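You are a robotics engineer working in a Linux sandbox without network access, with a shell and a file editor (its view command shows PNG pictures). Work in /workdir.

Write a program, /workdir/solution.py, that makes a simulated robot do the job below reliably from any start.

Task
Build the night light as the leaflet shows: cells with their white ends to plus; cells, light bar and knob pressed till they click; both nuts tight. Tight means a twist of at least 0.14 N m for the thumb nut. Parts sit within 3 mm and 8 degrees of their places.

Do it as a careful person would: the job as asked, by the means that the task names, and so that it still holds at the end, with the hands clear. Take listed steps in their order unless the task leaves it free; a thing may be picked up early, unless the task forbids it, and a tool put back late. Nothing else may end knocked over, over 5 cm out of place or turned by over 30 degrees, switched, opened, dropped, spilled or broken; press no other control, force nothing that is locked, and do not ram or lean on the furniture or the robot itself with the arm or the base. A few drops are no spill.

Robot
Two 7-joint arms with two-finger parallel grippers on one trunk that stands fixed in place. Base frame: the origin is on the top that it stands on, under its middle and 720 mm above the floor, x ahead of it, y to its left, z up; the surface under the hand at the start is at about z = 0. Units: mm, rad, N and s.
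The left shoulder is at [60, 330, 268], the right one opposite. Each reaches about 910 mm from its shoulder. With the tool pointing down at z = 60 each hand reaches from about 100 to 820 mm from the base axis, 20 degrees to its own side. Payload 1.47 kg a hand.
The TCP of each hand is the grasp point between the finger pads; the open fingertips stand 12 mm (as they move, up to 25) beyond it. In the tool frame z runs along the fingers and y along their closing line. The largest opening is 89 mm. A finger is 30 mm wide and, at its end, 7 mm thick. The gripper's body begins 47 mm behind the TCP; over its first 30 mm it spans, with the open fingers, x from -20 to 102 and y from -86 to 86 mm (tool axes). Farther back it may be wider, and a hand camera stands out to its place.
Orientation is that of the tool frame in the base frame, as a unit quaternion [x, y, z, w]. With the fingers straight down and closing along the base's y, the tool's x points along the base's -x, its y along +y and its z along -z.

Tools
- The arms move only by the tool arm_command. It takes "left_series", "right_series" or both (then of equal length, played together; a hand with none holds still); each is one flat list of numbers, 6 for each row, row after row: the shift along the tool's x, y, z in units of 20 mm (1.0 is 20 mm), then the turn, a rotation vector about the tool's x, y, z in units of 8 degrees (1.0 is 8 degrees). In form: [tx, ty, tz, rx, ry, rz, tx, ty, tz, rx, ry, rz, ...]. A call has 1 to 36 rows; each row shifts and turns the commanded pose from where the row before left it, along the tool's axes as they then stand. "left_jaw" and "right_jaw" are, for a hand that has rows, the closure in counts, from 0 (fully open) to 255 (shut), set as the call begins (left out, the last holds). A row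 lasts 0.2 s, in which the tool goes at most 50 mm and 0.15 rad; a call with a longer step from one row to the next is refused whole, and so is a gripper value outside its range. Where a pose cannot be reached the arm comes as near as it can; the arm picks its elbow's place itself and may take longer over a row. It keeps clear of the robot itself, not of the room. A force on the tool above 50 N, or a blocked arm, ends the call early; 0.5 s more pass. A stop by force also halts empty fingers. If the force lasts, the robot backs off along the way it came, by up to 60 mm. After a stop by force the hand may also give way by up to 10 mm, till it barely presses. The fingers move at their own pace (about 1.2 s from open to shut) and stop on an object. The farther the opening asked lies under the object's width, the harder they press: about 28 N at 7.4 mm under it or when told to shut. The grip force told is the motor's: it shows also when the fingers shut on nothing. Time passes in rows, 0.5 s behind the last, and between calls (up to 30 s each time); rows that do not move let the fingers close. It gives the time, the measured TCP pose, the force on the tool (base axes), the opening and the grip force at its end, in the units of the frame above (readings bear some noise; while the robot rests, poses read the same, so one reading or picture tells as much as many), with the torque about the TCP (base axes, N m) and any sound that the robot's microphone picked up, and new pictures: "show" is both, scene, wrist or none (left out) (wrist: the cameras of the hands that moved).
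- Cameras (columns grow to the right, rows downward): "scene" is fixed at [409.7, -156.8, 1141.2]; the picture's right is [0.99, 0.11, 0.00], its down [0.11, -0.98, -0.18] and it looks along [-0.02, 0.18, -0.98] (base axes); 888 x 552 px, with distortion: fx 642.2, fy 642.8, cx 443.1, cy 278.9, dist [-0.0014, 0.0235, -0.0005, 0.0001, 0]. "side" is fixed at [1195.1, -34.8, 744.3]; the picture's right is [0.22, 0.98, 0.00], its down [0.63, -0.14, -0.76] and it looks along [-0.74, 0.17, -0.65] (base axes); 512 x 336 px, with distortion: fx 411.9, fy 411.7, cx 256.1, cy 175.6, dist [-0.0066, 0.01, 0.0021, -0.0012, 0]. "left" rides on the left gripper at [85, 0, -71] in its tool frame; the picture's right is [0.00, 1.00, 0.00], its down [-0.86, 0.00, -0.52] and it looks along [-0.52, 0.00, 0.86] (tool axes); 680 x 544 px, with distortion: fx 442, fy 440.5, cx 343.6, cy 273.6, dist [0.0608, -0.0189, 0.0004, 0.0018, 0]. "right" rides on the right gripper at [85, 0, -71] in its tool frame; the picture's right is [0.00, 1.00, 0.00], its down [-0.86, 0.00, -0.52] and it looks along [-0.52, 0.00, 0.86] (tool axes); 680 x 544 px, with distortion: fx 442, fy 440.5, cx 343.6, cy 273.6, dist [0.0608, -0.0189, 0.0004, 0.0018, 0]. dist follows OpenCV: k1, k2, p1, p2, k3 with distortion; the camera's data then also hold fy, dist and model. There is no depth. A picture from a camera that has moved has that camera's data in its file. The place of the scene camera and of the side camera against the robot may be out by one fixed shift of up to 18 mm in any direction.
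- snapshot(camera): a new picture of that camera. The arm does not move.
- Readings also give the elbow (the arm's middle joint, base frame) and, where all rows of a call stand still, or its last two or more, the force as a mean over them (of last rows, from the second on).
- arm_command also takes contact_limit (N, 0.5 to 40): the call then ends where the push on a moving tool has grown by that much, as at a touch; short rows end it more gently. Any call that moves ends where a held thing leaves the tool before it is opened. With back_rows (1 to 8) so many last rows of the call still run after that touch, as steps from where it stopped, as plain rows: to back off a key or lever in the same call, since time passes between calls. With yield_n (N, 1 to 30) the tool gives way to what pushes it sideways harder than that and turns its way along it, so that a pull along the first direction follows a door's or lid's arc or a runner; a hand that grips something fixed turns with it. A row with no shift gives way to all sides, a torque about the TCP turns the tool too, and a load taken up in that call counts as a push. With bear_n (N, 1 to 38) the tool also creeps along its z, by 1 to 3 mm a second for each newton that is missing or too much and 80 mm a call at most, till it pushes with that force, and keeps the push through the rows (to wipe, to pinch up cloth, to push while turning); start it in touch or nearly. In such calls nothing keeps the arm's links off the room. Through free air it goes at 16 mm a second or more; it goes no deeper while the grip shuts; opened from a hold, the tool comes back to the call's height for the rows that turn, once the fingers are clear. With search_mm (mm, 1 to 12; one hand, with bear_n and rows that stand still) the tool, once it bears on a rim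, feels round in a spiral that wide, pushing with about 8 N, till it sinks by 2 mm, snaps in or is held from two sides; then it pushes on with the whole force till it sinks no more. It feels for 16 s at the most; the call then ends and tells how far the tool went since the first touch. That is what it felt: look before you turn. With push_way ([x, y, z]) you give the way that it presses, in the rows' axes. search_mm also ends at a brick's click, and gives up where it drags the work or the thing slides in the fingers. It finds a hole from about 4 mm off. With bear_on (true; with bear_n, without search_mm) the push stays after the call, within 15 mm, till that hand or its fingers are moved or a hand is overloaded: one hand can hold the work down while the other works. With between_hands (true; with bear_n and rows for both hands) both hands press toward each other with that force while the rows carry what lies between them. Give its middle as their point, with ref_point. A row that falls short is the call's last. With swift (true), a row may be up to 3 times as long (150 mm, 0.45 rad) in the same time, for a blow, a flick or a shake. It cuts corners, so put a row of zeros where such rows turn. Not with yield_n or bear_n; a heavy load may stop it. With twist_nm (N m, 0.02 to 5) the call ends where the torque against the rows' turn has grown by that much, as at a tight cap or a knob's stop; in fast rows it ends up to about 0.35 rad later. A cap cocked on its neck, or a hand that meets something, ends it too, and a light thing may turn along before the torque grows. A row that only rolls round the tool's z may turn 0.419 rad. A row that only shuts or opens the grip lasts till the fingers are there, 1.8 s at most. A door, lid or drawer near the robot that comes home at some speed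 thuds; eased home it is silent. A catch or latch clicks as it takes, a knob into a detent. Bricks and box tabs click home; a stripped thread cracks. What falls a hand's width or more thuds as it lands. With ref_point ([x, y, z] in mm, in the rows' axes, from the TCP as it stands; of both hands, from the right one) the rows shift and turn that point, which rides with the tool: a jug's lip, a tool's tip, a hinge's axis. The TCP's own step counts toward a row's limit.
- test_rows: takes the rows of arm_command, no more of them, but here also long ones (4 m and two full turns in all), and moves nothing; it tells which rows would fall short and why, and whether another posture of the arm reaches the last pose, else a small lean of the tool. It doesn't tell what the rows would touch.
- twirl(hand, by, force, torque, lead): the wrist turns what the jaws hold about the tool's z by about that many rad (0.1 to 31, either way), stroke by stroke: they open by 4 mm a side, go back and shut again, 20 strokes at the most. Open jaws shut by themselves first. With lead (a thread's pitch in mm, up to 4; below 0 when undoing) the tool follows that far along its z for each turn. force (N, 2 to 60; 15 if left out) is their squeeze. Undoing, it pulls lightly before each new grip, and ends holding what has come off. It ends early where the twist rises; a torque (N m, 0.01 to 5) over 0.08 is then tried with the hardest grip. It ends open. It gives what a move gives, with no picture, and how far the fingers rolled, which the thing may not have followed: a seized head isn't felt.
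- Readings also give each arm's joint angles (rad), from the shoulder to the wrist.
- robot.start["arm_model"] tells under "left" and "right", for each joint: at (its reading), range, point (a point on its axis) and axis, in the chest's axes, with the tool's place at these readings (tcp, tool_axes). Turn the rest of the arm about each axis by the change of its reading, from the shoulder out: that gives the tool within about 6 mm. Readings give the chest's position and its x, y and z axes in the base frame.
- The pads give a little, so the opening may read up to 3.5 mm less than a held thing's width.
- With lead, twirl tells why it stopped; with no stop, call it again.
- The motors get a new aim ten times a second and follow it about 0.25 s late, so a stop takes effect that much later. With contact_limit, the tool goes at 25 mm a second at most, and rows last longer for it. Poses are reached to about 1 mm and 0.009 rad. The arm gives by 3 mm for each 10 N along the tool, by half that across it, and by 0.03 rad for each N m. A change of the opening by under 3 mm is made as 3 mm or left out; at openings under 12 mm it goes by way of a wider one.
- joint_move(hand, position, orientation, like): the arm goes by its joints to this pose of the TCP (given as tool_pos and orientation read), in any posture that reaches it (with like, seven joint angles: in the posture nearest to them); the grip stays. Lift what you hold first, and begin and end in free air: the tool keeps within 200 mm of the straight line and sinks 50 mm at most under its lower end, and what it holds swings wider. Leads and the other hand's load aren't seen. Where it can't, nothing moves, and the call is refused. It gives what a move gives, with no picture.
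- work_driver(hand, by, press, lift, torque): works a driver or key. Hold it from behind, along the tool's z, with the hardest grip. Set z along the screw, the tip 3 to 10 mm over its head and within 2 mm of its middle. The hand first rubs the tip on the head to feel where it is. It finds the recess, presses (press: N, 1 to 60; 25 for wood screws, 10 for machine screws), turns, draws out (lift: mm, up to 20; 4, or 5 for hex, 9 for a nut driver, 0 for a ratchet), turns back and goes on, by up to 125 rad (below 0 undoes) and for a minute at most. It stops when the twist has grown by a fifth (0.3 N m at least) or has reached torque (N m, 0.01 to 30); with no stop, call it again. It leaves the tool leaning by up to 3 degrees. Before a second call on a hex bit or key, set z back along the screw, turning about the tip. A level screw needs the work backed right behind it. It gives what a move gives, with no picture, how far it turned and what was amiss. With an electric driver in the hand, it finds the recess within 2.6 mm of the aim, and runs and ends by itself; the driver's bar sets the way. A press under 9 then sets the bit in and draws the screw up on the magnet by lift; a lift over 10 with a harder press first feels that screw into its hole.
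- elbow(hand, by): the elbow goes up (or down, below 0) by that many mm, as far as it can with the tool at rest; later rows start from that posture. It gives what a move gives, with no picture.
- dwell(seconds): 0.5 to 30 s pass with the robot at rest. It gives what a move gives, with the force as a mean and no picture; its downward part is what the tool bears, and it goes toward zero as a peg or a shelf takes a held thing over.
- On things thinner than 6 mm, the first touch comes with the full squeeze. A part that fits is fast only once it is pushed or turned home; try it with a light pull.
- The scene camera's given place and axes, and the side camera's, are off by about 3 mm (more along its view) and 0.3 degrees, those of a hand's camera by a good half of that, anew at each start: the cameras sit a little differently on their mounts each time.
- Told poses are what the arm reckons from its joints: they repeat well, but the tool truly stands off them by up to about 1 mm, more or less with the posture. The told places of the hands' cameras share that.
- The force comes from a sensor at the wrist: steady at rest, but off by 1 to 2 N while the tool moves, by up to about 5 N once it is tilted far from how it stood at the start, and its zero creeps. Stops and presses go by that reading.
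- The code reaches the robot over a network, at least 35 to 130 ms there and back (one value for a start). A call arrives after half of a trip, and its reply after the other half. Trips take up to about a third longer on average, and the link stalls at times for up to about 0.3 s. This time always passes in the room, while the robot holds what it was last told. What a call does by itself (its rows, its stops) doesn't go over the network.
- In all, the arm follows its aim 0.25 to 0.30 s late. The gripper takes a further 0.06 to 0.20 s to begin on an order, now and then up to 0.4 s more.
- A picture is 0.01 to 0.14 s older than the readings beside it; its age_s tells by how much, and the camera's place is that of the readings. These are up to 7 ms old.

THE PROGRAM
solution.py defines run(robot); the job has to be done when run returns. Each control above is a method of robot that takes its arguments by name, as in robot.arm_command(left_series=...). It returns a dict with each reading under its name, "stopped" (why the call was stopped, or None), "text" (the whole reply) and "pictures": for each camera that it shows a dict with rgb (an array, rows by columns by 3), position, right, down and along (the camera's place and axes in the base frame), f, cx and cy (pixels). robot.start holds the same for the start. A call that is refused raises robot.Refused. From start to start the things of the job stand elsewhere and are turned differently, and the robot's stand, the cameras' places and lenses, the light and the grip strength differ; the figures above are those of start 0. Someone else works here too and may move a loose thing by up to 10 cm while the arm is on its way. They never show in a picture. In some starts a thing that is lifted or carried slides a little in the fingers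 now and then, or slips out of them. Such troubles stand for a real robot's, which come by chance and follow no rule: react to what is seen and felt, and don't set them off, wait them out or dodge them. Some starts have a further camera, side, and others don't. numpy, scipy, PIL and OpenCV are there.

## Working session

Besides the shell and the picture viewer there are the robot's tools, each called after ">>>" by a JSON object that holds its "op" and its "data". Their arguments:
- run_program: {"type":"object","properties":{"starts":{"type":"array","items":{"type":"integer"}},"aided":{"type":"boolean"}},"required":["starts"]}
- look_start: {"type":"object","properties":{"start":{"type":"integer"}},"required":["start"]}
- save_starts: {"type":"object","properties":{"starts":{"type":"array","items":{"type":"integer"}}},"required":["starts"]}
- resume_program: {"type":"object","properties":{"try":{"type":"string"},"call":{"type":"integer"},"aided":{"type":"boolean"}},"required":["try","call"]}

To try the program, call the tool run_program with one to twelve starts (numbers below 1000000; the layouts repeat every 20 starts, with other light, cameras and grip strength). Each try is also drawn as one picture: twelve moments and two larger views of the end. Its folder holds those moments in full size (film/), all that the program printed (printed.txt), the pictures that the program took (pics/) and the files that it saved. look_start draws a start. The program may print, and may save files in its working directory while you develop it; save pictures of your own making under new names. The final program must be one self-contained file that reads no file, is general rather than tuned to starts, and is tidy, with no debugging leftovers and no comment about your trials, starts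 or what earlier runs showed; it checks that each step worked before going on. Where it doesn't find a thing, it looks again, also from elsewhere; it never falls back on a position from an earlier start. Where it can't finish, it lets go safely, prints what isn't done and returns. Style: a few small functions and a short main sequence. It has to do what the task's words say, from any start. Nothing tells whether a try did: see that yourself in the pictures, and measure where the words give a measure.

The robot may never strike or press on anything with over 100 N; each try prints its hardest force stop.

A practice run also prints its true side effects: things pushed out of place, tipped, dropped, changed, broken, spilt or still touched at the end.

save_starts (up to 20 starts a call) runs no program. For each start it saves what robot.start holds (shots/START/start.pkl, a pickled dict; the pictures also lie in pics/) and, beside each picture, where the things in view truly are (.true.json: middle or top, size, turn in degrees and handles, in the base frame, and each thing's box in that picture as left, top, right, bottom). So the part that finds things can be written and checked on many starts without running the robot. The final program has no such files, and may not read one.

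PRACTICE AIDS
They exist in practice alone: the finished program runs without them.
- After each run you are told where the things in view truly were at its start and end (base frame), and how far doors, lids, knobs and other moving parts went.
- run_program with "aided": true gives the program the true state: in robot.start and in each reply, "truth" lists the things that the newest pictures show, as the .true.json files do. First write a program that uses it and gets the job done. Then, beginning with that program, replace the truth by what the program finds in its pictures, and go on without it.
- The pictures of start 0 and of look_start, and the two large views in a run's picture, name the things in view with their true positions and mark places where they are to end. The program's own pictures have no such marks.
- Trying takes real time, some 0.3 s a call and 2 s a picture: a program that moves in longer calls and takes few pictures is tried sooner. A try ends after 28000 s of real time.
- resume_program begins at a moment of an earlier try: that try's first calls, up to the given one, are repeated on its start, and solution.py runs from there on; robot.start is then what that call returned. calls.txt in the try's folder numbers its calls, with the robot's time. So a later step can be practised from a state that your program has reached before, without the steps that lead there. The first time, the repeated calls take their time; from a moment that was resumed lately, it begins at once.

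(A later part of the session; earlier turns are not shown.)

```bash
cd /workdir; cat src/f_steps.py
```

```text
# ---------------------------------------------------------------------------------------------------------- handling

def grips(width, height, beyond, offsets=(0,), tilts=(0,), rolls=(0,), yaws=(0, pi)):
    """Grips across a part, as cost, width and tool frame; the fingertips go so far beyond a point at that height."""
    def grip(yaw, offset, tilt, roll):
        aside = np.clip(offset, -12, 12)
        point = apply(pose(turn=(0, 0, yaw)), (offset - aside, 0, height))
        depth = beyond + 0.27 * width * abs(roll) - tip_reach(width)
        tool = downward(point, yaw, tilt) @ pose(turn=(roll, 0, 0)) @ pose((aside, 0, depth))
        return abs(offset) / 15 + 4 * abs(tilt) + 3 * abs(roll), width, tool

    return [grip(*choice) for choice in product(yaws, offsets, tilts, rolls)]


def either_way(*values):
    return [0, *values, *-np.array(values)]


def righting_grips(width, height):
    """Grips on a round part from any side, costed by how far from upright the hand can set it down."""
    def cost(offset, tilt):
        return abs(offset) / 15 + 15 * max(0, tilt - 1.15, -0.7 - tilt)

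    return [(cost(offset, tilt), *grips(width, height, 4, [offset], [tilt])[0][1:])
            for offset, tilt in product(either_way(4, 8), np.arange(-2.8, 3.3, 0.2))]


def face_grips(height):
    """Grips on a panel from above, with the fingertips at that height or, at a cost, higher up."""
    return [(extra / 5, *grip[1:]) for extra in (0, 10, 18) for grip in grips(4, height + extra, 0)]


def corner_grips(kind):
    """Grips on a panel's faces, at its outermost corner in any direction."""
    frames = [pose(turn=(0, angle, 0)) for angle in np.arange(12) * pi / 6]
    corners = [kind.surface[(kind.surface @ frame[:3, 2]).argmax()] * (1, 0, 1) for frame in frames]
    return [(3, 4, pose(corner) @ frame @ grip)
            for corner, frame in zip(corners, frames) for _, _, grip in grips(4, 0, 18)]


def passing_grips(flip, width, height, beyond):
    """Grips near either end of a part that lies overturned so, which leave its middle free for the other hand."""
    options = grips(width, height, beyond, (55, -55), rolls=either_way(0.25))
    return [(cost, width, inv(flip) @ grip) for cost, _, grip in options]


# turns leave a part the same; grips serve to build it in, spare grips only to move it to a free spot, and passing grips
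# to hand it over; entry is how far above its seat it may first meet something, and slack how far it rests unpressed.
Handling = namedtuple("Handling", "turns entry slack grips spare passing", defaults=[[]])
ROUND = [pose(turn=(0, 0, angle)) for angle in np.arange(24) * pi / 12]
ROLLED = [pose((0, 0, 6.9), (angle, 0, 0)) @ pose((0, 0, -6.9)) for angle in either_way(0.15)]
TAB_GRIPS = [(4 * lift, TAB, face @ pose(turn=(pi / 2, 0, 0)) @ downward((0, -9, lift - 2 + tip_reach(TAB)), yaw))
             for lift, face, yaw in product((0.5, 1.2, 1.9), BOTH_WAYS, (pi / 2, -pi / 2))]
HANDLING = {
    CELL: Handling(
        ROLLED, entry=13, slack=8.5,
        grips=grips(13.8, 6.9, 3.5, either_way(6, 12), either_way(0.15, 0.3)),
        spare=[*grips(13.8, 6.9, 3.5, either_way(18, 26), either_way(0.3)),
               *grips(13.8, 6.9, -0.5, either_way(8), (0.4, -0.4)),
               *grips(49, 6.9, 3.5, either_way(4, 9), either_way(0.25, 0.5), yaws=(pi / 2, -pi / 2))]),
    BAR: Handling(
        BOTH_WAYS, entry=8, slack=6,
        grips=grips(35.8, 9.9, 4.3, either_way(15, 30), either_way(0.15), either_way(0.2, 0.4), [0]),
        spare=grips(35.8, 9.9, 4.3, either_way(45, 58, 70)[1:], either_way(0.15), either_way(0.2, 0.4), [0]),
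        passing=passing_grips(BAR_FLIP, 35.8, 4.9, 3.5)),
    COVER: Handling(
        [np.eye(4)], entry=49, slack=2,
        grips=grips(59, 26, 10, either_way(15)),
        spare=grips(59, 30, 5, either_way(35)),
        passing=[grip for way in zip(COVER_FLIPS, (38, 59, 38), (46, 26, 46)) for grip in passing_grips(*way, 8)]),
    NUT: Handling(
        ROUND, entry=11, slack=7, grips=grips(22, 9.5, 4.5, either_way(4, 8), yaws=[0]), spare=righting_grips(22, 9.5)),
    KNOB: Handling(
        ROUND, entry=11, slack=5, grips=grips(21, 9, 4, either_way(4, 8), yaws=[0]), spare=righting_grips(21, 8)),
    **{kind: Handling(
        [np.eye(4)], entry=13, slack=2.5, grips=face_grips(height), spare=corner_grips(kind), passing=TAB_GRIPS)
       for kind, height in zip(PANELS, (18, 55, 88))},
}
MEETING_SPOTS = [(480, 0, 170), (540, -60, 220), (440, -80, 300)]
Plan = namedtuple("Plan", "cost arm width gap grip take_turn put_turn", defaults=[None] * 6)


def rate_tool(bench, tool, gaps, thing):
    """The cost of closing the fingers with the tool at this frame, for leaning and for being near other things."""
    lean, room = pi - lean_of(tool), 4 * (lean_of(tool) > pi - 1)
    for gap, back in zip((*gaps, gaps[0]), (0, 0, 20)):
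        room = room > 0.3 and bench.room([Thing(hand_kind(round(gap)), tool @ pose((0, 0, -back)))], room, thing)
    return (4 - room) ** 2 / 3 + 3 * lean + 10 * max(0, lean - 0.3) if room > 0.3 else np.inf


def cheapest(bench, tools, gaps, thing):
    """For each arm, the cost and the index of the cheapest among these tool frames."""
    best = {arm: (np.inf, 0) for arm in bench.arms}
    rated = [(rate_tool(bench, tool, gaps, thing) + bench.whim(), n) for n, tool in enumerate(tools)]
    for (cost, n), arm in product(sorted(rated), best):
        if cost < best[arm][0]:
            best[arm] = min(best[arm], (cost + bench.strain(arm, tools[n]), n))
    return best


def plan_grip(bench, thing, choices, target=None):
    """The best of these grips for taking the thing and putting it at the target; with no target, for taking it only."""
    handling, best = HANDLING[thing.kind], Plan(np.inf)
    options = [(cost + extra, width, width + play, grip)
               for play, extra in ((13, 0), (7, 1.5)) for cost, width, grip in choices]
    for cost, width, gap, grip in sorted(options, key=first):
        if cost > best.cost:
            break
        takes = cheapest(bench, [thing.frame @ turn @ grip for turn in handling.turns], (gap, width), thing)
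        puts = dict.fromkeys(takes, (0, 0))
        if target is not None and cost + min(takes.values())[0] < best.cost:
            tools = [raised(target, handling.slack) @ turn @ grip for turn in handling.turns]
            puts = cheapest(bench, tools, (width + 8, width), thing)
        for arm in bench.arms:
            total = cost + takes[arm][0] + puts[arm][0] + 0.7 * (arm is not bench.out)
            if total < best.cost:
                best = Plan(total, arm, width, gap, grip, handling.turns[takes[arm][1]], handling.turns[puts[arm][1]])
    return best


def take(bench, thing, plan):
    """Closes the fingers on the thing, from close by and after a last look at it."""
    arm, name = plan.arm, thing.kind.name
    belief = stiffness((3, 3, 0.5), (0.01, 0.01, 0.03), arm.tool)
    thing.frame, support = fit(thing.kind, thing.frame, belief, [arm.look()], bench.others(thing))
    if support < LIKELY:
        raise Trouble(f"the {name} is not where it was")
    goal = thing.frame @ plan.take_turn @ plan.grip
    arm.reach(goal @ pose((0, 0, -26 if thing.kind in (COVER, *PANELS) else -16)))
    if arm.touch(goal[:3, 2] * (inv(arm.tool) @ goal)[2, 3]):
        arm.move(arm.aim @ pose((0, 0, -0.7)))
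    deep_enough = (inv(arm.tool) @ goal)[2, 3] < 2.5
    if deep_enough:
        arm.grip(0)
    if not deep_enough or not -4 < arm.gap - plan.width < 2:
        arm.grip(plan.gap)
        arm.move(goal @ pose((0, 0, -45)))
        raise Trouble(f"the {name} was not caught")
    in_hand = inv(arm.tool) @ thing.frame @ plan.take_turn
    arm.held, arm.taken_at = thing, arm.aim
    arm.grasp = moved(in_hand, (0, -apply(in_hand, thing.kind.middle)[1], 0))


def pick(bench, thing, plan):
    """Takes the thing and lifts it."""
    arm = plan.arm
    arm.grip(plan.gap)
    bench.travel(arm, thing.frame @ plan.take_turn @ plan.grip @ pose((0, 0, -45)))
    take(bench, thing, plan)
    arm.move(arm.aim @ pose((0, 0, -20)), 4)
    arm.move(arm.aim @ pose((0, 0, -30)))


def free_spot(bench, arm):
    """A tool frame that has the held part on a free spot of the board, as upright as the hand can turn it."""
    held = Thing(arm.held.kind, arm.grasp)
    spots = apply(bench.board.frame, grid(np.arange(-250, 251, 25), np.arange(-110, 111, 22), [0]))
    tilt = min(np.arange(-0.4, 0.86, 0.05), key=lambda tilt: lean_of(downward((0, 0, 0), 0, tilt) @ held.frame))
    for spot in sorted(spots, key=lambda spot: norm(spot - (440, 0, 0)) + norm(spot - arm.tool[:3, 3]) / 2):
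        if bench.room([Thing(CLEARING, pose(spot))], 4) < 4:
            continue
        tools = [downward((0, 0, 0), yaw, tilt) for yaw in np.arange(12) * pi / 6]
        for tool in sorted(tools, key=lambda tool: angle_between(arm.tool, tool)):
            lowest = min(part.surface[:, 2].min() for part in arm.hand(tool))
            tool = moved(tool, (*(spot - apply(tool, held.middle))[:2], BOARD_TOP - lowest))
            if bench.room(arm.hand(raised(tool, 8), arm.gap + 10), 7) >= 7 and bench.strain(arm, tool) < 3:
                return tool
    raise Trouble("there is no free spot")


def release(arm):
    """Opens the fingers a little and draws them back."""
    arm.held.frame, arm.held = arm.tool @ arm.grasp, None
    arm.grip(max(arm.gap + 10, 14))
    arm.move(arm.aim @ pose((0, 0, -55)))


def set_down(bench, arm, tool):
    """Lowers the held part till it rests, with the tool near this frame, and lets go."""
    bench.travel(arm, raised(tool, 35))
    arm.reach(raised(tool, 18))
    arm.touch((0, 0, -22))
    release(arm)


def rate_meeting(bench, giver, giving, taking):
    """The cost of having both tools at these frames, or infinity where the arms would come near each other."""
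    arms, tools = (giver, bench.partner(giver)), (giving, taking)
    if taking[2, 2] > 0.2 or taking[1, 2] * giver.inward > -0.3:
        return np.inf
    cost = sum(bench.strain(arm, tool) for arm, tool in zip(arms, tools))
    if cost == np.inf or cdist(*(arm.links(bench.posture(arm, tool)) for arm, tool in zip(arms, tools))).min() < 130:
        return np.inf
    hands = [Thing(hand_kind(round(OPEN)), tool) for tool in tools]
    return cost - hands[0].room_to(hands[1], 6) - bench.room([*giver.hand(giving), hands[1]], 25)


def plan_handover(bench, giver, target):
    """The best tool frame for holding an overturned part out, and the plan for the hand that takes it to the target."""
    handling, taker, options = HANDLING[giver.held.kind], bench.partner(giver), []
    plans = [Plan(bench.strain(taker, target @ turn @ grip), taker, width, width + 16, turn @ grip, np.eye(4))
             for cost, width, grip in handling.grips for turn in handling.turns if cost == 0]
    for place, yaw, lean, roll in product(MEETING_SPOTS, either_way(0.5), (pi / 4, pi / 2), np.arange(4) * pi / 2):
        giving = downward(place, yaw) @ pose(turn=(giver.inward * lean, 0, 0)) @ pose(turn=(0, 0, roll))
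        for plan in plans:
            cost = plan.cost + rate_meeting(bench, giver, giving, giving @ giver.grasp @ plan.grip)
            options.append((cost + abs(yaw) + bench.whim(), giving, plan))
    cost, giving, plan = min(options, key=first)
    if cost == np.inf:
        raise Trouble("the hands cannot meet")
    return giving, plan


def hand_over(bench, giver, target):
    """Passes an overturned part to the other hand, which takes it by its top."""
    part, (giving, plan) = giver.held, plan_handover(bench, giver, target)
    bench.travel(giver, giving)
    part.frame, taker = giver.tool @ giver.grasp, plan.arm
    try:
        taker.grip(plan.gap)
        bench.follow(taker, part.frame @ plan.grip @ pose((0, 0, -45)))
        take(bench, part, plan)
        taker.taken_at, bench.out = target @ plan.grip, taker
        release(giver)
    finally:
        idle = bench.partner(bench.out)
        bench.follow(idle, idle.parking)


def refit_held(arm, view, grasp):
    """Measures how the part sits in the fingers, which took it with this grasp."""
    kind, tool = view.hand.pop().kind, view.hand[0].frame
    along, pitch = (0.15, 0.004) if kind in (NUT, KNOB, *PANELS) else (3, 0.03)
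    belief = stiffness((along, 0.4, 2), (0.1 if kind is BAR else 0.005, pitch, 0.004), tool)
    frame, support = fit(kind, tool @ grasp, belief, [view], [], (4, 2.5, 1.5, 0.8))
    if support > FAINT:
        arm.grasp = inv(tool) @ frame
    view.hand.append(Thing(kind, tool @ arm.grasp))
    return support


def tap_rim(arm, tool):
    """Taps the held panel on the rim beside its slot, which shows how far it has slid in the fingers."""
    arm.reach(raised(tool, 16))
    if arm.touch((0, 0, -22)):
        arm.grasp = pose((0, 0, (arm.tool - tool)[2, 3])) @ arm.grasp
    arm.move(raised(arm.tool, 8), 4)


def over_seat(arm, anchor, seat, height, side=0):
    """The tool frame that has the held part so high over its seat, which is given in the anchor's frame."""
    return raised(anchor.frame @ seat @ pose((0, side, 0)) @ inv(arm.grasp), height)


def sight_seat(bench, arm, anchor, seat, grasp):
    """Measures the anchor and the held part, first from beside the seat and then from right over it."""
    def look_from(tool):
        bench.travel(arm, tool)
        view = arm.look()
        refit_held(arm, view, grasp)
        return view

    def merit(tool):
        return bench.posture(arm, tool) is not None, bench.room(arm.hand(tool), 20), anchor.local(tool[:3, 3])[1]

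    entry = HANDLING[arm.held.kind].entry
    sides = [over_seat(arm, anchor, seat, entry + 30) @ pose((0, side, 0)) for side in (-45, 45)]
    view = look_from(max(sides, key=merit))
    if not bench.refit(anchor, [view], reaches=(8, 5, 3, 1.5, 0.8)):
        raise Trouble(f"the {anchor.kind.name} is not where it was")
    bench.refit(anchor, [view, look_from(over_seat(arm, anchor, seat, entry + 14))], reaches=(3, 1.5, 0.8))


def sink(arm, seated, slack):
    """Lowers the tool gently toward that frame, and tells whether it came within the slack."""
    for _ in range(3):
        arm.touch((0, 0, (seated - arm.tool)[2, 3] - 3))
        if (arm.tool - seated)[2, 3] < slack:
            return True
        arm.push(4)
    return False


def put(bench, arm, anchor, seat):
    """Lowers the held part into its seat and leaves it gripped. Where it does not go in, tries a little aside."""
    kind, handling, grasp = arm.held.kind, HANDLING[arm.held.kind], arm.grasp
    for offset in sorted(grid(*[either_way(1, 2)] * 2), key=norm)[:13]:
        sight_seat(bench, arm, anchor, seat, grasp)
        if kind in PANELS:
            tap_rim(arm, over_seat(arm, anchor, seat, SLOT_DEPTH, 6))
        arm.reach(over_seat(arm, anchor, seat, handling.entry + 5) @ pose((*offset, 0)))
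        if sink(arm, over_seat(arm, anchor, seat, 0), handling.slack):
            return
        arm.move(raised(arm.aim, handling.entry + 8), 4)
    raise Trouble(f"the {kind.name} does not go in")


def top_of(thing):
    return thing.surface[:, 2].max()


def come_over(bench, thing, gaps, height):
    """Brings the handiest arm over the thing; returns it, and the tool frame with the fingertips at that height."""
    place = (*thing.middle[:2], height + tip_reach(gaps[1]))
    tools = [downward(place, yaw_of(bench.base.frame) + n * pi / 2) for n in range(4)]
    best = cheapest(bench, tools, gaps, thing)
    arm = min(best, key=lambda arm: best[arm][0] + 0.7 * (arm is not bench.out))
    if best[arm][0] == np.inf:
        raise Trouble(f"the {thing.kind.name} is out of reach")
    above = raised(tools[best[arm][1]], top_of(thing) - height + 5)
    arm.grip(gaps[0])
    bench.travel(arm, raised(above, 30))
    arm.reach(above)
    return arm, tools[best[arm][1]]


def drag(bench, panel):
    """Slides a fallen panel under the fingertips to where they can get at its tab."""
    arm, tool = come_over(bench, panel, (0, 0), panel.middle[2] + 2)

    def frees_tab(shift):
        way = [Thing(part.kind, moved(part.frame, shift * share + (0, 0, 3)))
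               for share in (0.25, 0.5, 0.75, 1) for part in (panel, *arm.hand(tool))]
        hands = [Thing(hand_kind(TAB + 13), way[-2].frame @ grip) for _, _, grip in TAB_GRIPS[:4]]
        return bench.room(way, 1, panel) >= 1 and any(bench.room([hand], 7, panel) >= 7 for hand in hands)

    shifts = sorted(grid(*[np.arange(-120, 121, 15)] * 2, [0]), key=lambda shift: norm(shift) + 20 * bench.whim())
    shift = next(filter(frees_tab, shifts), None)
    if shift is not None and arm.touch((0, 0, (tool - arm.tool)[2, 3] - 5)):
        arm.push(8)
        arm.move(moved(arm.aim, shift), 4)
        arm.push(0)
        panel.frame = moved(panel.frame, shift)
    arm.move(raised(arm.aim, 45))
    return shift is not None


def press(bench, thing):
    """Presses the part with shut fingers till it clicks."""
    arm, _ = come_over(bench, thing, (0, 0), top_of(thing))
    clicks = arm.clicks
    touched = arm.touch((0, 0, -10))
    for force in range(5, 45 * touched, 5):
        arm.push(force)
        if arm.clicks > clicks and force >= 20:
            break
    arm.push(5)
    arm.push(0)
    arm.move(raised(arm.aim, 45))
    return touched


def turn_nut(arm):
    """One stroke on a gripped nut, bearing on it to hold the base still. Tells whether the nut is tight."""
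    arm.push(10)
    tight = arm.roll(4, 0.12, twist_nm=0.06)
    if tight:
        for force in (10, 18, 22):
            arm.push(force)
        tight = arm.roll(0.8, 0.02, twist_nm=0.2)
    arm.push(0)
    return tight


def tighten(bench, nut):
    """Screws the nut down stroke by stroke, and tells whether it came tight."""
    arm, tool = come_over(bench, nut, (32, 22), bench.base.frame[2, 3] + 54)
    tight, strokes = False, 0 if arm.touch((0, 0, (tool - arm.tool)[2, 3])) else 16
    while strokes and not tight:
        arm.roll(-2 - arm.inward * arm.joints[6])
        arm.reach(moved(arm.aim, (tool - arm.aim)[:3, 3]))
        arm.grip(0)
        strokes = (strokes - 1) * (abs(arm.gap - 21.5) < 2)
        tight = strokes and turn_nut(arm)
        arm.grip(32)
    arm.move(raised(arm.tool, 45))
    return tight


# --------------------------------------------------------------------------------------------------------------- job

STEPS = [
    (CELL, (29.5, 18, 14.1)), (CELL, (-29.5, 18, 14.1)), (BAR, (0, 18, 23)), (COVER, (0, 18, 10)),
    (NUT, (-84, 18, 48)), (NUT, (84, 18, 48)), (KNOB, (0, -30, 13)),
    *[(kind, (0, y, 40)) for kind, y in zip(PANELS, (3, 18, 33))],
]
FASTEN = {CELL: press, BAR: press, KNOB: press, NUT: tighten}


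def height_in_seat(thing, target):
    """How far the part stands above its seat; infinite where it is not in the seat's mouth, or the wrong way round."""
    miss = thing.middle - apply(target, thing.kind.middle)
    askew = min(angle_between(target @ turn, thing.frame) for turn in HANDLING[thing.kind].turns)
    return miss[2] if norm(miss[:2]) < 2.8 and askew < 0.25 and -3 < miss[2] < HANDLING[thing.kind].slack else np.inf


def move_aside(bench, thing):
    """Takes the part to a free spot, or first the loose part that keeps the fingers from it."""
    near = [part for kind in (*SMALL, BAR, COVER) for part in bench.loose(kind) if part.room_to(thing, 25) < 25]
    for part in dict.fromkeys([thing, *sorted(near, key=lambda part: part.room_to(thing, 25))]):
        plan = plan_grip(bench, part, HANDLING[part.kind].grips + HANDLING[part.kind].spare)
        if plan.arm:
            pick(bench, part, plan)
            return set_down(bench, plan.arm, free_spot(bench, plan.arm))
        if part.kind in PANELS and abs(part.frame[2, 1]) > 0.8 and drag(bench, part):
            return None
    raise Trouble(f"no grip was found for the {thing.kind.name}")


def bring(bench, thing, seat):
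    """Puts the part in its seat; where it is awkward to grip as that needs, it is only moved aside."""
    target, handling = bench.base.frame @ seat, HANDLING[thing.kind]
    plan, passing = plan_grip(bench, thing, handling.grips, target), plan_grip(bench, thing, handling.passing)
    if passing.cost + 10 < plan.cost:
        plan = passing
    elif plan.cost > (20 if thing.kind in PANELS else 5):
        if plan.cost >= plan_grip(bench, thing, handling.grips + handling.spare).cost + 5:
            return move_aside(bench, thing)
    pick(bench, thing, plan)
    if plan is passing:
        hand_over(bench, plan.arm, target)
    put(bench, bench.out, bench.base, seat @ plan.put_turn)
    bench.out.grasp = bench.out.grasp @ inv(plan.put_turn)
    return release(bench.out)


def let_go(bench):
    """Puts a part that is still in the fingers back in its stand or where it was taken, or else down where it is."""
    arm = bench.out
    try:
        if arm and arm.held and arm.held.kind in PANELS and arm.grasp[2, 2] < -0.95:
            put(bench, arm, bench.board, pose((*STAND_PLACES[PANELS.index(arm.held.kind)], 22 - SLOT_DEPTH)))
            release(arm)
        elif arm and arm.held:
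            set_down(bench, arm, arm.taken_at)
    except Trouble:
        if arm.held:
            arm.touch((0, 0, -arm.tool[2, 3]))
            release(arm)


def install(bench, kind, seat):
    """Brings a part of this kind to its seat and fastens it, till a look shows it there."""
    thing, fastened, bench.setbacks = bench.next_part(kind), False, 0
    for attempt in range(14):
        try:
            if attempt and fastened is None:
                bench.locate(bench.base)
            bench.locate(thing)
            height = height_in_seat(thing, bench.base.frame @ seat)
            if height < 2.5 and (fastened or kind not in FASTEN):
                return bench.build_in(thing)
            if height < np.inf and kind in FASTEN:
                fastened = FASTEN[kind](bench, thing)
            else:
                fastened = False
                bring(bench, thing, seat)
        except Trouble as trouble:
            print(trouble)
            let_go(bench)
            fastened, bench.setbacks = None, bench.setbacks + 1
            if bench.setbacks > 5:
                break
    raise Trouble(f"the {kind.name} could not be put in its place")


def run(robot):
    bench, to_do = Bench(robot), list(STEPS)
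    try:
        bench.take_stock()
        for kind, place in STEPS:
            install(bench, kind, pose(place))
            to_do.pop(0)
    except (Trouble, robot.Refused) as trouble:
        print(f"{trouble}; not done:", ", ".join(kind.name for kind, _ in to_do))
        let_go(bench)
    try:
        bench.park()
    except Trouble as trouble:
        print(trouble)
```

```bash
cd /workdir; cat dev/dbg.py; cat dev/off.py; cat dev/fake.py; cat dev/synth.py; cat res.sh tr.sh dev/ed.py; ls runs | tail -25
```

```text
# ---- debugging appendix (not part of the final program)
import time as _time, traceback as _tb, pickle as _pk
_LOG = open("log.txt", "w", buffering=1)
_S = dict(calls=0, clock=0.0, truth={}, views=[], t0=_time.time())
_NAMES = {'board': 'board', 'leaflet': 'leaflet', 'base': 'light base', 'light bar': 'bar', 'thumb nut': 'nut'}
def _f(a, n=1): return '[' + ' '.join(f'{x:.{n}f}' for x in np.ravel(a)) + ']'
def _log(*a): print(f"#{_S['calls']} {_S['clock']:.0f}s", *a, file=_LOG)
def _fr(kind, F): return f"{_f(apply(F, kind.middle))} yaw {np.degrees(np.arctan2(-F[0,1], F[1,1])):.1f} lean {np.degrees(lean_of(F)):.1f}"
def _vs(kind, F):
    c = [t for t in _S['truth'].get(_NAMES.get(kind.name, kind.name), [])]
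    if not c: return ''
    t = min(c, key=lambda t: norm(t['centre'] - apply(F, kind.middle)))
    return f" | d {_f(apply(F, kind.middle) - t['centre'])} yaw {t['yaw']:.0f} tilt {t['tilt']}"
class _Robot:
    def __init__(s, robot): s.r = robot; s.start = robot.start; s.note(robot.start)
    def note(s, r):
        _S['clock'] = r.get('clock', _S['clock'])
        for k in ('board', 'leaflet', 'light base', 'cover', 'bar', 'nut', 'cell', 'knob', 'forest panel', 'mountain panel', 'sun panel'):
            c = [t for t in r.get('truth', []) if k in t['name'].replace('night light kit', 'kit')]
            if c: _S['truth'][k] = c
    def __getattr__(s, name):
        def call(**k):
            _S['calls'] += 1
            try: r = getattr(s.r, name)(**k)
            except s.r.Refused as e:
                _log('REFUSED', name, e); raise
            s.note(r)
            x = ' | '.join(l for l in r['text'].split('\n') if l and not l.startswith(('left_', 'right_', 'chest', 'clock', 'left joints', 'right joints', 'picture')))
            if x and (r['stopped'] or 'heard' in x or 'reach' in x): _log('    >>', x[:200])
            return r
        return s.r.Refused if name == 'Refused' else call
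def _wrap(owner, name, after):
    g = globals(); f = g[name] if owner is None else getattr(owner, name)
    def w(*a, **k):
        t = _time.process_time(); r = f(*a, **k); m = after(r, *a, **k)
        dt = _time.process_time() - t
        if m: _log(m + (f' ({dt:.0f} cpu)' if dt > 3 else ''))
        return r
    if owner is None: g[name] = w
    else: setattr(owner, name, w)
def _st(a): return f"{a.side[0]} {_f(a.tool[:3,3])} gap {a.gap} F {_f(a.force - a.zero)} Mz {a.moment[2]}"
_wrap(None, 'search', lambda r, kind, views, others: f"search {kind.name} {r[0][1]:.2f} {_fr(kind, r[0][0].frame)}{_vs(kind, r[0][0].frame)}")
_settle = settle
def settle(kind, guesses, views, others, reaches):
    r = _settle(kind, guesses, views, others, reaches); _S['support'] = r[1]; _S['found'] = r[0].frame; return r
_wrap(Bench, 'refit', lambda r, b, t, views, *a, **k: f"  refit {t.kind.name} n{len(views)} {_S['support']:.2f} {_fr(t.kind, _S['found'])}{_vs(t.kind, _S['found'])}")
_fit = fit
def fit(*a, **k):
    r = _fit(*a, **k); _S['fit'] = r; return r
_wrap(None, 'refit_held', lambda r, a, v, g: f"  held {r:.2f} in tool {_f(apply(a.grasp, a.held.kind.middle))} turn {_f(np.degrees(turn_of(a.grasp @ inv(_S['held0']))))} {_fr(a.held.kind, v.hand[1].frame)}{_vs(a.held.kind, v.hand[1].frame)}")
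_wrap(None, 'plan_grip', lambda r, b, t, c, *a: c and f"plan {t.kind.name} {'direct' if a else 'passing' if c is HANDLING[t.kind].passing else 'detour'} {r.cost:.1f} " + (f"{r.arm.side} gap {r.gap:.0f} grip {_f(r.grip[:3,3])} z {_f(r.grip[:3,2],2)} tool z {_f((t.frame @ r.take_turn @ r.grip)[:3,2],2)}" if r.arm else ''))
_wrap(None, 'release', lambda r, a: "released")
_wrap(None, 'height_in_seat', lambda r, t, T: f"seat? {t.kind.name} {r:.1f} miss {_f(t.middle - apply(T, t.kind.middle))}")
def _picked(r, b, t, p):
    a = p.arm; _S['held0'] = a.grasp; return f"picked {t.kind.name} last look {_S['fit'][1]:.2f} {_fr(t.kind, t.frame)} in tool {_f(apply(a.grasp, t.kind.middle))} gap {a.gap} F {_f(a.force - a.zero)}"
_wrap(None, 'take', _picked)
_wrap(None, 'tap_rim', lambda r, a, t: f"   tapped {_f(apply(a.grasp, a.held.kind.middle))}")
_wrap(None, 'drag', lambda r, *a: f'dragged {r}')
_wrap(None, 'hand_over', lambda r, *a: 'handed over')
_wrap(Bench, 'follow', lambda r, b, a, g: f"   go {a.side[0]} {_f(g[:3,3],0)} q {_f(a.joints)} links {b.link_room(a, a.joints):.0f}")
_wrap(Arm, 'reach', lambda r, a, g: f"   reach err {_f((a.tool - g)[:3,3])} {_st(a)}")
_wrap(Arm, 'touch', lambda r, a, s: f"   touch {r} {_st(a)}")
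_wrap(Arm, 'push', lambda r, a, f: f"   push {f} {_st(a)}")
_wrap(Arm, 'roll', lambda r, a, ang, *x, **k: f"   roll {ang:.2f} {r} yaw {yaw_of(a.tool):.2f} j1 {a.joints[0]:.1f} j7 {a.joints[6]:.2f} links {_S['bench'].link_room(a, a.joints):.0f} {_st(a)}")
_wrap(Arm, 'calibrate', lambda r, a, v: f"calibrate {_f((a.camera - CAMERA)[:3,3], 2)} {_S['fit'][1]:.2f}")
_wrap(None, 'install', lambda r, b, k, *a: f"=== DONE {k.name}")
def _kn(k): return k.name + ('/c' if k is COVERED_BASE else '')
def _looked(v, a):
    _S['views'].append(dict(call=_S['calls'], side=a.side, frame=v.frame, tool=a.tool, gap=a.gap, held=a.held and (_kn(a.held.kind), a.grasp),
        things=[(_kn(t.kind), t.frame) for t in _S['bench'].others()], truth=a.reply.get('truth')))
    _pk.dump(_S['views'], open('views.pkl', 'wb'))
_wrap(Arm, 'look', _looked)
_wrap(Bench, '__init__', lambda r, b, robot: _S.update(bench=b))
_Ti = Trouble.__init__
def _ti(s, m): _log('!!! TROUBLE', m, _S.get('shut') if 'caught' in m else ''); _Ti(s, m)
_wrap(Arm, 'grip', lambda r, a, g: _S.update(shut=a.gap) if g == 0 else None)
Trouble.__init__ = _ti
_run = run
def run(robot):
    try: _run(_Robot(robot))
    except Exception:
        _log(_tb.format_exc()); print('CRASH', _tb.format_exc()[-300:])
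    _log(f'END real {_time.time() - _S["t0"]:.0f} cpu {_time.process_time():.0f}')
"""offline helpers: load the program's pieces and the saved pictures"""
import sys,json,glob,re,time,os
sys.path.insert(0,'/workdir')
exec(compile(''.join(open(f).read() for f in sorted(glob.glob('/workdir/src/*.py'))),'all','exec'),globals())
from mont import mont
CAM=np.eye(4); s_=0.517; c_=np.sqrt(1-s_**2)
CAM[:3,:3]=np.column_stack([(0,1,0),(-c_,0,-s_),(-s_,0,c_)]); CAM[:3,3]=(85,0,-70.5)
def rundir(r): return glob.glob(f'/workdir/runs/{r:03d}_*')[0] if isinstance(r,int) else '/workdir/runs/'+r
def pic(r,name):
    d=rundir(r); j=json.load(open(f'{d}/pics/{name}.json')); j['rgb']=cv2.imread(f'{d}/pics/{name}.png')[:,:,::-1].copy(); return j
def mkview(r,name,gap=89,shift=(0,0,0)):
    j=pic(r,name); F=np.eye(4); F[:3,:3]=Rotation.from_matrix(np.column_stack([j['right'],j['down'],j['along']])).as_matrix(); F[:3,3]=j['position']
    tool=F@inv(CAM); v=View(j,moved(F,tool[:3,:3]@shift),[Thing(hand_kind(gap),tool)]); v.name=name; v.tool=tool; return v
def shots(s):
    tags=[l.split('[')[0][5:].strip() for l in open(f'/workdir/runs/008_start{s}/printed.txt') if l.startswith('SHOT')]
    p=sorted(f.split('/')[-1][:-4] for f in glob.glob(f'/workdir/runs/008_start{s}/pics/*.png') if not f.split('/')[-1].startswith('000'))
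    return list(zip(tags,p))
def truths(s):
    out={}
    for f in glob.glob(f'/workdir/shots/{s%20}/pics/*.true.json')+glob.glob(f'/workdir/shots/{s%20+20}/pics/*.true.json'):
        for t in json.load(open(f))['things']: out[(t['name'],tuple(t['centre']))]=t
    return list(out.values())
def draw(v,things,sc=1.5,gain=1.0,only=None):
    im=cv2.undistort(v.rgb[:,:,::-1],v.lens,v.distortion); im=cv2.convertScaleAbs(cv2.resize(im,None,fx=sc,fy=sc,interpolation=cv2.INTER_CUBIC),alpha=gain)
    for t in (only or things):
        i,p,n=outline(v,t,[o for o in list(things)+list(v.hand) if o is not t])
        for q in (v.project(p)[0]+.5)*sc-.5: cv2.circle(im,(int(round(q[0]*8)),int(round(q[1]*8))),6,(255,0,255),-1,cv2.LINE_AA,3)
    return im
def yawd(F): return np.degrees(np.arctan2(F[1,0],F[0,0]))
def tilt_of(F): return np.degrees(np.arccos(np.clip(F[2,2],-1,1)))
STARTS=(41,42,45,46,48,50,51,54,55,57)
def calib(r,names):
    vs=[View(pic(r,n),CAM.copy(),[]) for n in names]
    F,s=fit(OPEN_FINGERS,np.eye(4),stiffness((3,3,3),(1e-5,)*3),vs,[],(5,4,3,2,1,.6))
    return -F[:3,3],s
def load(s):
    r=f'008_start{s}'; sh=shots(s); cal={c:calib(r,[p for t,p in sh[:6] if c in p]) for c in ('left','right')}
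    return [(t,mkview(r,p,shift=cal[p[4:]][0])) for t,p in sh],cal
import pickle
KINDS={k.name:k for k in (BOARD,LEAFLET,BASE,COVER,BAR,CELL,KNOB,NUT,*PANELS,TABLE,STAND,UNSEEN,BERTH)}
KINDS['base/c']=COVERED_BASE
def rviews(r):
    out=[]
    names=sorted((f.split('/')[-1][:-4] for f in glob.glob(rundir(r)+'/pics/*.png') if '/000_' not in f),key=lambda n:int(n.split('_')[0]))
    for d,name in zip(pickle.load(open(rundir(r)+'/views.pkl','rb')),names):
        hand=[Thing(hand_kind(round(d['gap'])),d['tool'])]+([Thing(KINDS[d['held'][0]],d['tool']@d['held'][1])] if d['held'] else [])
        v=View(pic(r,name),d['frame'],hand); v.d=d; v.call=d['call']; v.things=[Thing(COVERED_BASE if n=='base' and not any(m in ('cell','light bar') for m,_ in d['things']) else KINDS[n],F) for n,F in d['things'] if n in KINDS and n!='unseen']; out.append(v)
    for v in out:
        w=[w for w in out if w.d['side']==v.d['side']]
        if len(w)>2 and w.index(v)<2: v.frame=v.d['tool']@inv(w[-1].d['tool'])@w[-1].frame
    return out
def sheet_of(ims,cols,name='v/a.png'):
    h=max(i.shape[0] for i in ims); w=max(i.shape[1] for i in ims); ims=[cv2.copyMakeBorder(i,0,h-i.shape[0],0,w-i.shape[1],0) for i in ims]
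    ims+=[np.zeros_like(ims[0])]*(-len(ims)%cols); cv2.imwrite('/workdir/'+name,np.vstack([np.hstack(ims[i:i+cols]) for i in range(0,len(ims),cols)]))
def crop(v,t,things,r=None,size=420,gain=1.0):
    p,d=v.project(t.middle); r=(r or t.kind.radius*1.5)*v.focus/d; sc=size/(2*r)
    im=cv2.undistort(v.rgb[:,:,::-1],v.lens,v.distortion); M=np.array([[sc,0,-(p[0]-r)*sc],[0,sc,-(p[1]-r)*sc]])
    im=cv2.convertScaleAbs(cv2.warpAffine(im,M,(size,size),flags=cv2.INTER_CUBIC),alpha=gain)
    i,P,n=outline(v,t,[o for o in list(things)+list(v.hand) if o is not t])
    for q in (v.project(P)[0]-p+r)*sc: cv2.circle(im,(int(round(q[0]*8)),int(round(q[1]*8))),10,(255,0,255),-1,cv2.LINE_AA,3)
    return im
"""kinematic dry run of the planner on true layouts"""
from off import *
import pickle
KN={'board':BOARD,'leaflet':LEAFLET,'light base':BASE,'cover':COVER,'bar':BAR,'cell':CELL,'knob':KNOB,'nut':NUT,**{k.name:k for k in PANELS}}
def true_things(s):
    out=[]
    for t in truths(s):
        k=[v for n,v in KN.items() if n in t['name']][0]; yaw=np.radians(t['yaw']); F=pose(turn=(0,0,yaw))
        if k is BAR and t['tilt']>20: F=F@pose(turn=(np.radians(t['tilt']),0,0))
        if k is KNOB and t['tilt']>20: F=F@pose(turn=(np.radians(t['tilt']),0,0))
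        if not any(o.kind is k and norm(o.middle-t['centre'])<5 for o in out): out.append(Thing(k,moved(F,t['centre']-apply(F,k.middle))))
    return out
class Rb:
    def __init__(s,n): s.start=pickle.load(open(f'/workdir/shots/{n%20}/start.pkl','rb'))
def swing(a,q,g): a.joints=q; a.tool=a.aim=g; N[0]+=1
def move(a,g,*x,**k):
    q=a.solve(g,a.joints)
    if q is not None: a.joints=q
    a.tool=a.aim=g
N=[0]; Arm.swing=swing; Arm.move=move
def look(a):
    class V: frame=a.tool@CAMERA
    return V
Arm.grip=lambda a,g:setattr(a,"gap",g); Arm.look=look; Arm.calibrate=lambda a,v:None
def bench_for(s):
    b=Bench(Rb(s))
    for a in b.arms: a.move(raised(a.tool,380-a.tool[2,3]))
    b.survey(); b.things.pop(); b.things+=true_things(s); b.base=(b.loose(BASE) or [None])[0]; b.board=(b.loose(BOARD) or [0])[0]; return b
def bench_at(r,call):
    s=int(r.split('start')[1]); b=Bench(Rb(s))
    for a in b.arms: a.move(raised(a.tool,380-a.tool[2,3]))
    b.survey(); b.park(); V=pickle.load(open(rundir(r)+'/views.pkl','rb')); d=[v for v in V if v['call']>call][0]
    b.things=[Thing(KINDS[n],F) for n,F in d['things'] if n in KINDS]; b.base=[t for t in b.things if t.kind.name=='base'][0]; b.board=b.loose(BOARD)[0]; return b
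def show(p,t): return f"{p.cost:.1f} "+(f"{p.arm.side[0]} gap {p.gap:.0f} at {p.grip[:3,3].round()} z {p.grip[:3,2].round(2)} world {(t.frame@p.take_turn@p.grip)[:3,2].round(2)}" if p.arm else '')
if __name__=='__main__':
  for s in map(int,sys.argv[1:]):
    b=bench_for(s); out=[]; t0=time.time()
    if not b.base: continue
    b.look_at(b.base,b.look_at(b.base,[]))
    for kind,place in STEPS:
        try:
            anchor=b.base; th=max(b.loose(kind),key=lambda t:t.middle[2]); b.look_at(th,b.look_at(th,[]))
            if kind in (KNOB,NUT): th.frame=levelled(th.frame,kind.middle,2)
            for _ in range(2):
                H=HANDLING[kind]; plan,det=plan_grip(b,th,H.grips,anchor.frame@pose(place)),plan_grip(b,th,H.grips+H.spare); direct=plan.cost<det.cost+5
                if not direct: plan=det
                if not plan.arm: raise Trouble('no grip')
                arm=plan.arm; T=th.frame@plan.take_turn@plan.grip
                arm.gap=plan.gap; b.travel(arm,T@pose((0,0,-45))); arm.gap=plan.width; arm.held=th; arm.grasp=inv(plan.grip); b.things.remove(th); arm.move(T@pose((0,0,-50)))
                out.append(f"{kind.name[:3]}{'' if direct else '>'}:{arm.side[0]}{plan.cost:.0f}"+(f"({plan.gap:.0f}/{plan.grip[0,3]:.0f}/{180-np.degrees(lean_of(T)):.0f})" if plan.cost>2.5 else ''))
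                if direct: break
                G=free_spot(b,arm); b.travel(arm,raised(G,35)); F=G@arm.grasp; out.append(f'[lean {np.degrees(lean_of(F)):.0f}]'); arm.held=None; arm.move(G@pose((0,0,-55)))
                th=Thing(kind,pose((*apply(F,kind.middle)[:2],10),(0,0,np.arctan2(F[1,0],F[0,0])))); b.things.append(th)
            G=anchor.frame@pose(place)@plan.put_turn@plan.grip
            b.travel(arm,raised(G,HANDLING[kind].entry+14)); arm.held=None; arm.move(raised(G,60))
        except Trouble as e: out.append(f'{kind.name[:3]}:**{e}**'); b.things.remove(th) if th in b.things else 0
        for a in b.arms: a.held=None
        th=Thing(kind,anchor.frame@pose(place)); b.things.append(th); b.build_in(th)
    print(s,' '.join(out),f'{time.time()-t0:.0f}s',N[0],flush=True); N[0]=0
"""kinematic dry run of the real steps on random layouts"""
import os
os.environ['OMP_NUM_THREADS']=os.environ['OPENBLAS_NUM_THREADS']='1'
import fake, off
from fake import *
G=off.__dict__
BOARDS=[(417,7,45),(453,42,45),(490,0,90),(490,100,90)]
def layout(seed):
    d=np.random.default_rng(seed); x,y,a=BOARDS[d.choice(4,p=(.35,.1,.2,.35))]; Bf=pose((x,y,0),(0,0,np.radians(a)))
    board=Thing(BOARD,Bf); fix=[Thing(STAND)]
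    while True:
        lf=Thing(LEAFLET,Bf@pose((d.uniform(-115,135),d.uniform(286,324),0),(0,0,d.uniform(-.1,.1))))
        if lf.room_to(fix[0],8)>=8: break
    th=[board,lf,Thing(BASE,Bf@pose((0,-30,10)))]+[Thing(k,Bf@pose((*p,14))) for k,p in zip(PANELS,STAND_PLACES)]+[Thing(NUT,Bf@pose((u,50,22))) for u in (-245,-180)]
    for k,home,keep in ((COVER,(0,105),.4),(BAR,(-205,-100),.05),(CELL,(-245,-20),0),(CELL,(-163,-20),0),(KNOB,(-120,50),0)):
        for _ in range(500):
            if k is COVER and d.random()<keep: p,yaw=home,0
            elif d.random()<(.2 if k is COVER else .3): p,yaw=(d.uniform(-390,170),d.uniform(-200,195)),d.uniform(0,2*pi)
            else: p,yaw=home+d.normal(0,1,2)*((30,20) if k is COVER else (80,80)),d.uniform(0,2*pi)
            if p[1]<-205: continue
            F=Bf@pose((*p,0),(0,0,yaw)); t=Thing(k,raised(F,floor_under(apply(F,k.middle),[board])-(6.7 if False else 0)))
            if k is KNOB and d.random()<.2: t.frame=t.frame@pose((0,0,10.5),(pi/2,0,0))@pose((0,0,-8))
            if k is BAR and t.room_to(board,0)<-1: t.frame=raised(t.frame,5)
            if t.middle[0]>70 and t.room_to(board,0)>-1.5 and all(t.room_to(o,8)>=8 for o in th[1:]+fix): th.append(t); break
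        else: raise SystemExit('no room')
    return th
LOG=[]
def settle_down(b,t):
    F=t.frame; m=t.middle; z=floor_under(m,[b.board]); lean=lean_of(F)
    if t.kind in SMALL: F=levelled(F,t.kind.middle,0 if t.kind is CELL else 2); lean=lean_of(F)
    if lean<.6 or t.kind is CELL: N_=pose((0,0,z),(0,0,np.arctan2(F[1,0],F[0,0])))
    elif t.kind in (KNOB,NUT) and lean<2.4: N_=pose((0,0,z+10.5),(0,0,np.arctan2(F[1,0],F[0,0])))@pose(turn=(pi/2,0,0))@pose((0,0,-8))
    else: return
    t.frame=moved(N_,(m-apply(N_,t.kind.middle))*(1,1,0))
def k_take(b,t,p):
    a=p.arm; goal=t.frame@p.take_turn@p.grip; a.move(goal); a.gap=p.width; a.held,a.taken_at,a.grasp=t,goal,inv(goal)@t.frame@p.take_turn
    LOG.append(f"{t.kind.name[:3]}:{a.side[0]}{p.cost:.0f}")
_sd=set_down
def k_set_down(b,a,tool):
    t=a.held; b.travel(a,raised(tool,35)); a.move(tool); release(a); settle_down(b,t); LOG.append('>')
def k_sink(a,seated,slack): a.move(seated); return True
def k_locate(b,t): b.look_at(t,b.look_at(t,[]))
def k_press(b,t): a,_=come_over(b,t,(0,0),top_of(t)); a.move(raised(a.tool,45)); return True
def k_tighten(b,t): a,_=come_over(b,t,(32,22),64); a.move(raised(a.tool,45)); return True
def k_move(a,g,*x,**k):
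    q=a.solve(g,a.joints)
    if q is not None: a.joints=q
    a.tool=a.aim=g
G.update(take=k_take,set_down=k_set_down,sink=k_sink,refit_held=lambda *a:1,tap_rim=lambda *a:None,print=lambda *a:LOG.append('!!'+str(a[0])+'!!'))
G['FASTEN'].update({CELL:k_press,BAR:k_press,KNOB:k_press,NUT:k_tighten})
Bench.locate=k_locate; Bench.refit=lambda *a,**k:True; Arm.reach=k_move; Arm.touch=lambda a,s:k_move(a,moved(a.aim,s))
def bench_of(seed):
    b=Bench(Rb(1+seed%19))
    for a in b.arms: a.move(raised(a.tool,380-a.tool[2,3]))
    b.survey(); b.things.pop(); b.things+=layout(seed); b.base=b.loose(BASE)[0]; b.board=b.loose(BOARD)[0]; return b
def describe(b):
    return f"B{b.board.frame[:2,3].round()} "+' '.join(f"{t.kind.name[:3]}({b.board.local(t.middle)[0]:.0f},{b.board.local(t.middle)[1]:.0f},{np.degrees(yaw_of(inv(b.board.frame)@t.frame)):.0f})" for t in b.things if t.kind in (LEAFLET,COVER,BAR,CELL,KNOB))
def dry(seed,n=7):
    LOG.clear(); t0=time.time(); b=bench_of(seed); head=describe(b); ok='ok'
    try:
        b.locate(b.base)
        for kind,place in STEPS[:n]: install(b,kind,pose(place))
    except Trouble as e: ok=f'FAIL {e}'
    return f"{seed} {ok} | {' '.join(LOG)} | {time.time()-t0:.0f}s"+(f" | {head}" if '!!' in ''.join(LOG) or ok!='ok' else '')
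if __name__=='__main__':
    for seed in (range(*map(int,sys.argv[1].split(':'))) if ':' in sys.argv[1] else map(int,sys.argv[1:])): print(dry(seed,10 if seed%4==0 else 7),flush=True)
#!/bin/bash
# res.sh RUN call from to : build a solution that restores the bench and does STEPS[from:to]
python dev/mkstate.py $1 $2 > dev/x_r2.py
cat >> dev/x_r2.py <<E2
def _run(robot):
    b=restore(robot)
    try:
        for kind,place in STEPS[$3:$4]: install(b,kind,pose(place))
    except Trouble as t: print('FAILED',t); let_go(b)
    b.park()
E2
./mk.sh dev/x_r2.py
#!/bin/bash
# tr.sh RUN_START from_pattern nlines
grep -Ev "${4:-go [rl] |reach err|touch|push|roll|>> |calibrate|refit board}" runs/$1/log.txt | awk -v p="$2" '$0~p{f=1} f' | cut -c1-200 | head -${3:-30}
B,C,D,E,F=[f'/workdir/src/{x}.py' for x in ('b_things','c_vision','d_arm','e_bench','f_steps')]
A='/workdir/src/a_geom.py'; G='/workdir/dev/dbg.py'
def sub(path, old, new):
    s=open(path).read(); assert s.count(old)==1, (path, s.count(old), old); open(path,'w').write(s.replace(old,new))
def between(path, start, end, new):
    """replace from start (inclusive) up to end (exclusive)"""
    s=open(path).read(); i=s.index(start); j=s.index(end,i) if end else len(s); open(path,'w').write(s[:i]+new+s[j:])
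029_start178
030_start173
031_start173
032_start122
033_start200
033_start201
033_start202
033_start203
033_start204
033_start205
033_start206
033_start207
033_start208
033_start209
033_start210
033_start211
034_start212
034_start213
034_start214
034_start215
034_start216
034_start217
034_start218
034_start219
034_start220
```

```bash
cd /workdir; ls dev
```

```text
a1.py
b1.py
base3.pkl
bias.py
bundle.pkl
c1.py
c2.py
col.pkl
dbg.py
ed.py
f1.py
f2.py
fake.py
final_033.py
fing.pkl
fk2.py
g1.py
g2.py
g3.py
h1.py
h2.py
h3.py
h4.py
ins.py
k1.py
k2.py
k3.py
k4.py
k5.py
k6.py
kin.py
l0.py
l1.py
l2.py
l3.py
l4.py
meas.py
mkstate.py
n1.py
n10.py
n11.py
n12.py
n13.py
n14.py
n2.py
n3.py
n4.py
n5.py
n6.py
n7.py
n8.py
n9.py
off.py
p1.py
p2.py
pf.py
r1.py
r2.py
r3.py
r4.py
r5.py
r6.py
r7.py
r8.py
r9.py
smoke.py
src_before_tidy
surv41.pkl
surv42.pkl
surv45.pkl
surv46.pkl
surv48.pkl
surv50.pkl
surv51.pkl
surv54.pkl
surv55.pkl
surv57.pkl
synth.py
t1.py
t2.py
t218.py
t3.py
t4.py
t5.py
t6.py
top.py
x1.py
x2.py
x3.py
x4.py
x5.py
x6.py
x7.py
x8.py
x_drop.py
x_dropA.py
x_dropB.py
x_ins.py
x_probe.py
x_r2.py
x_res.py
xlib.py
xlib2.py
```

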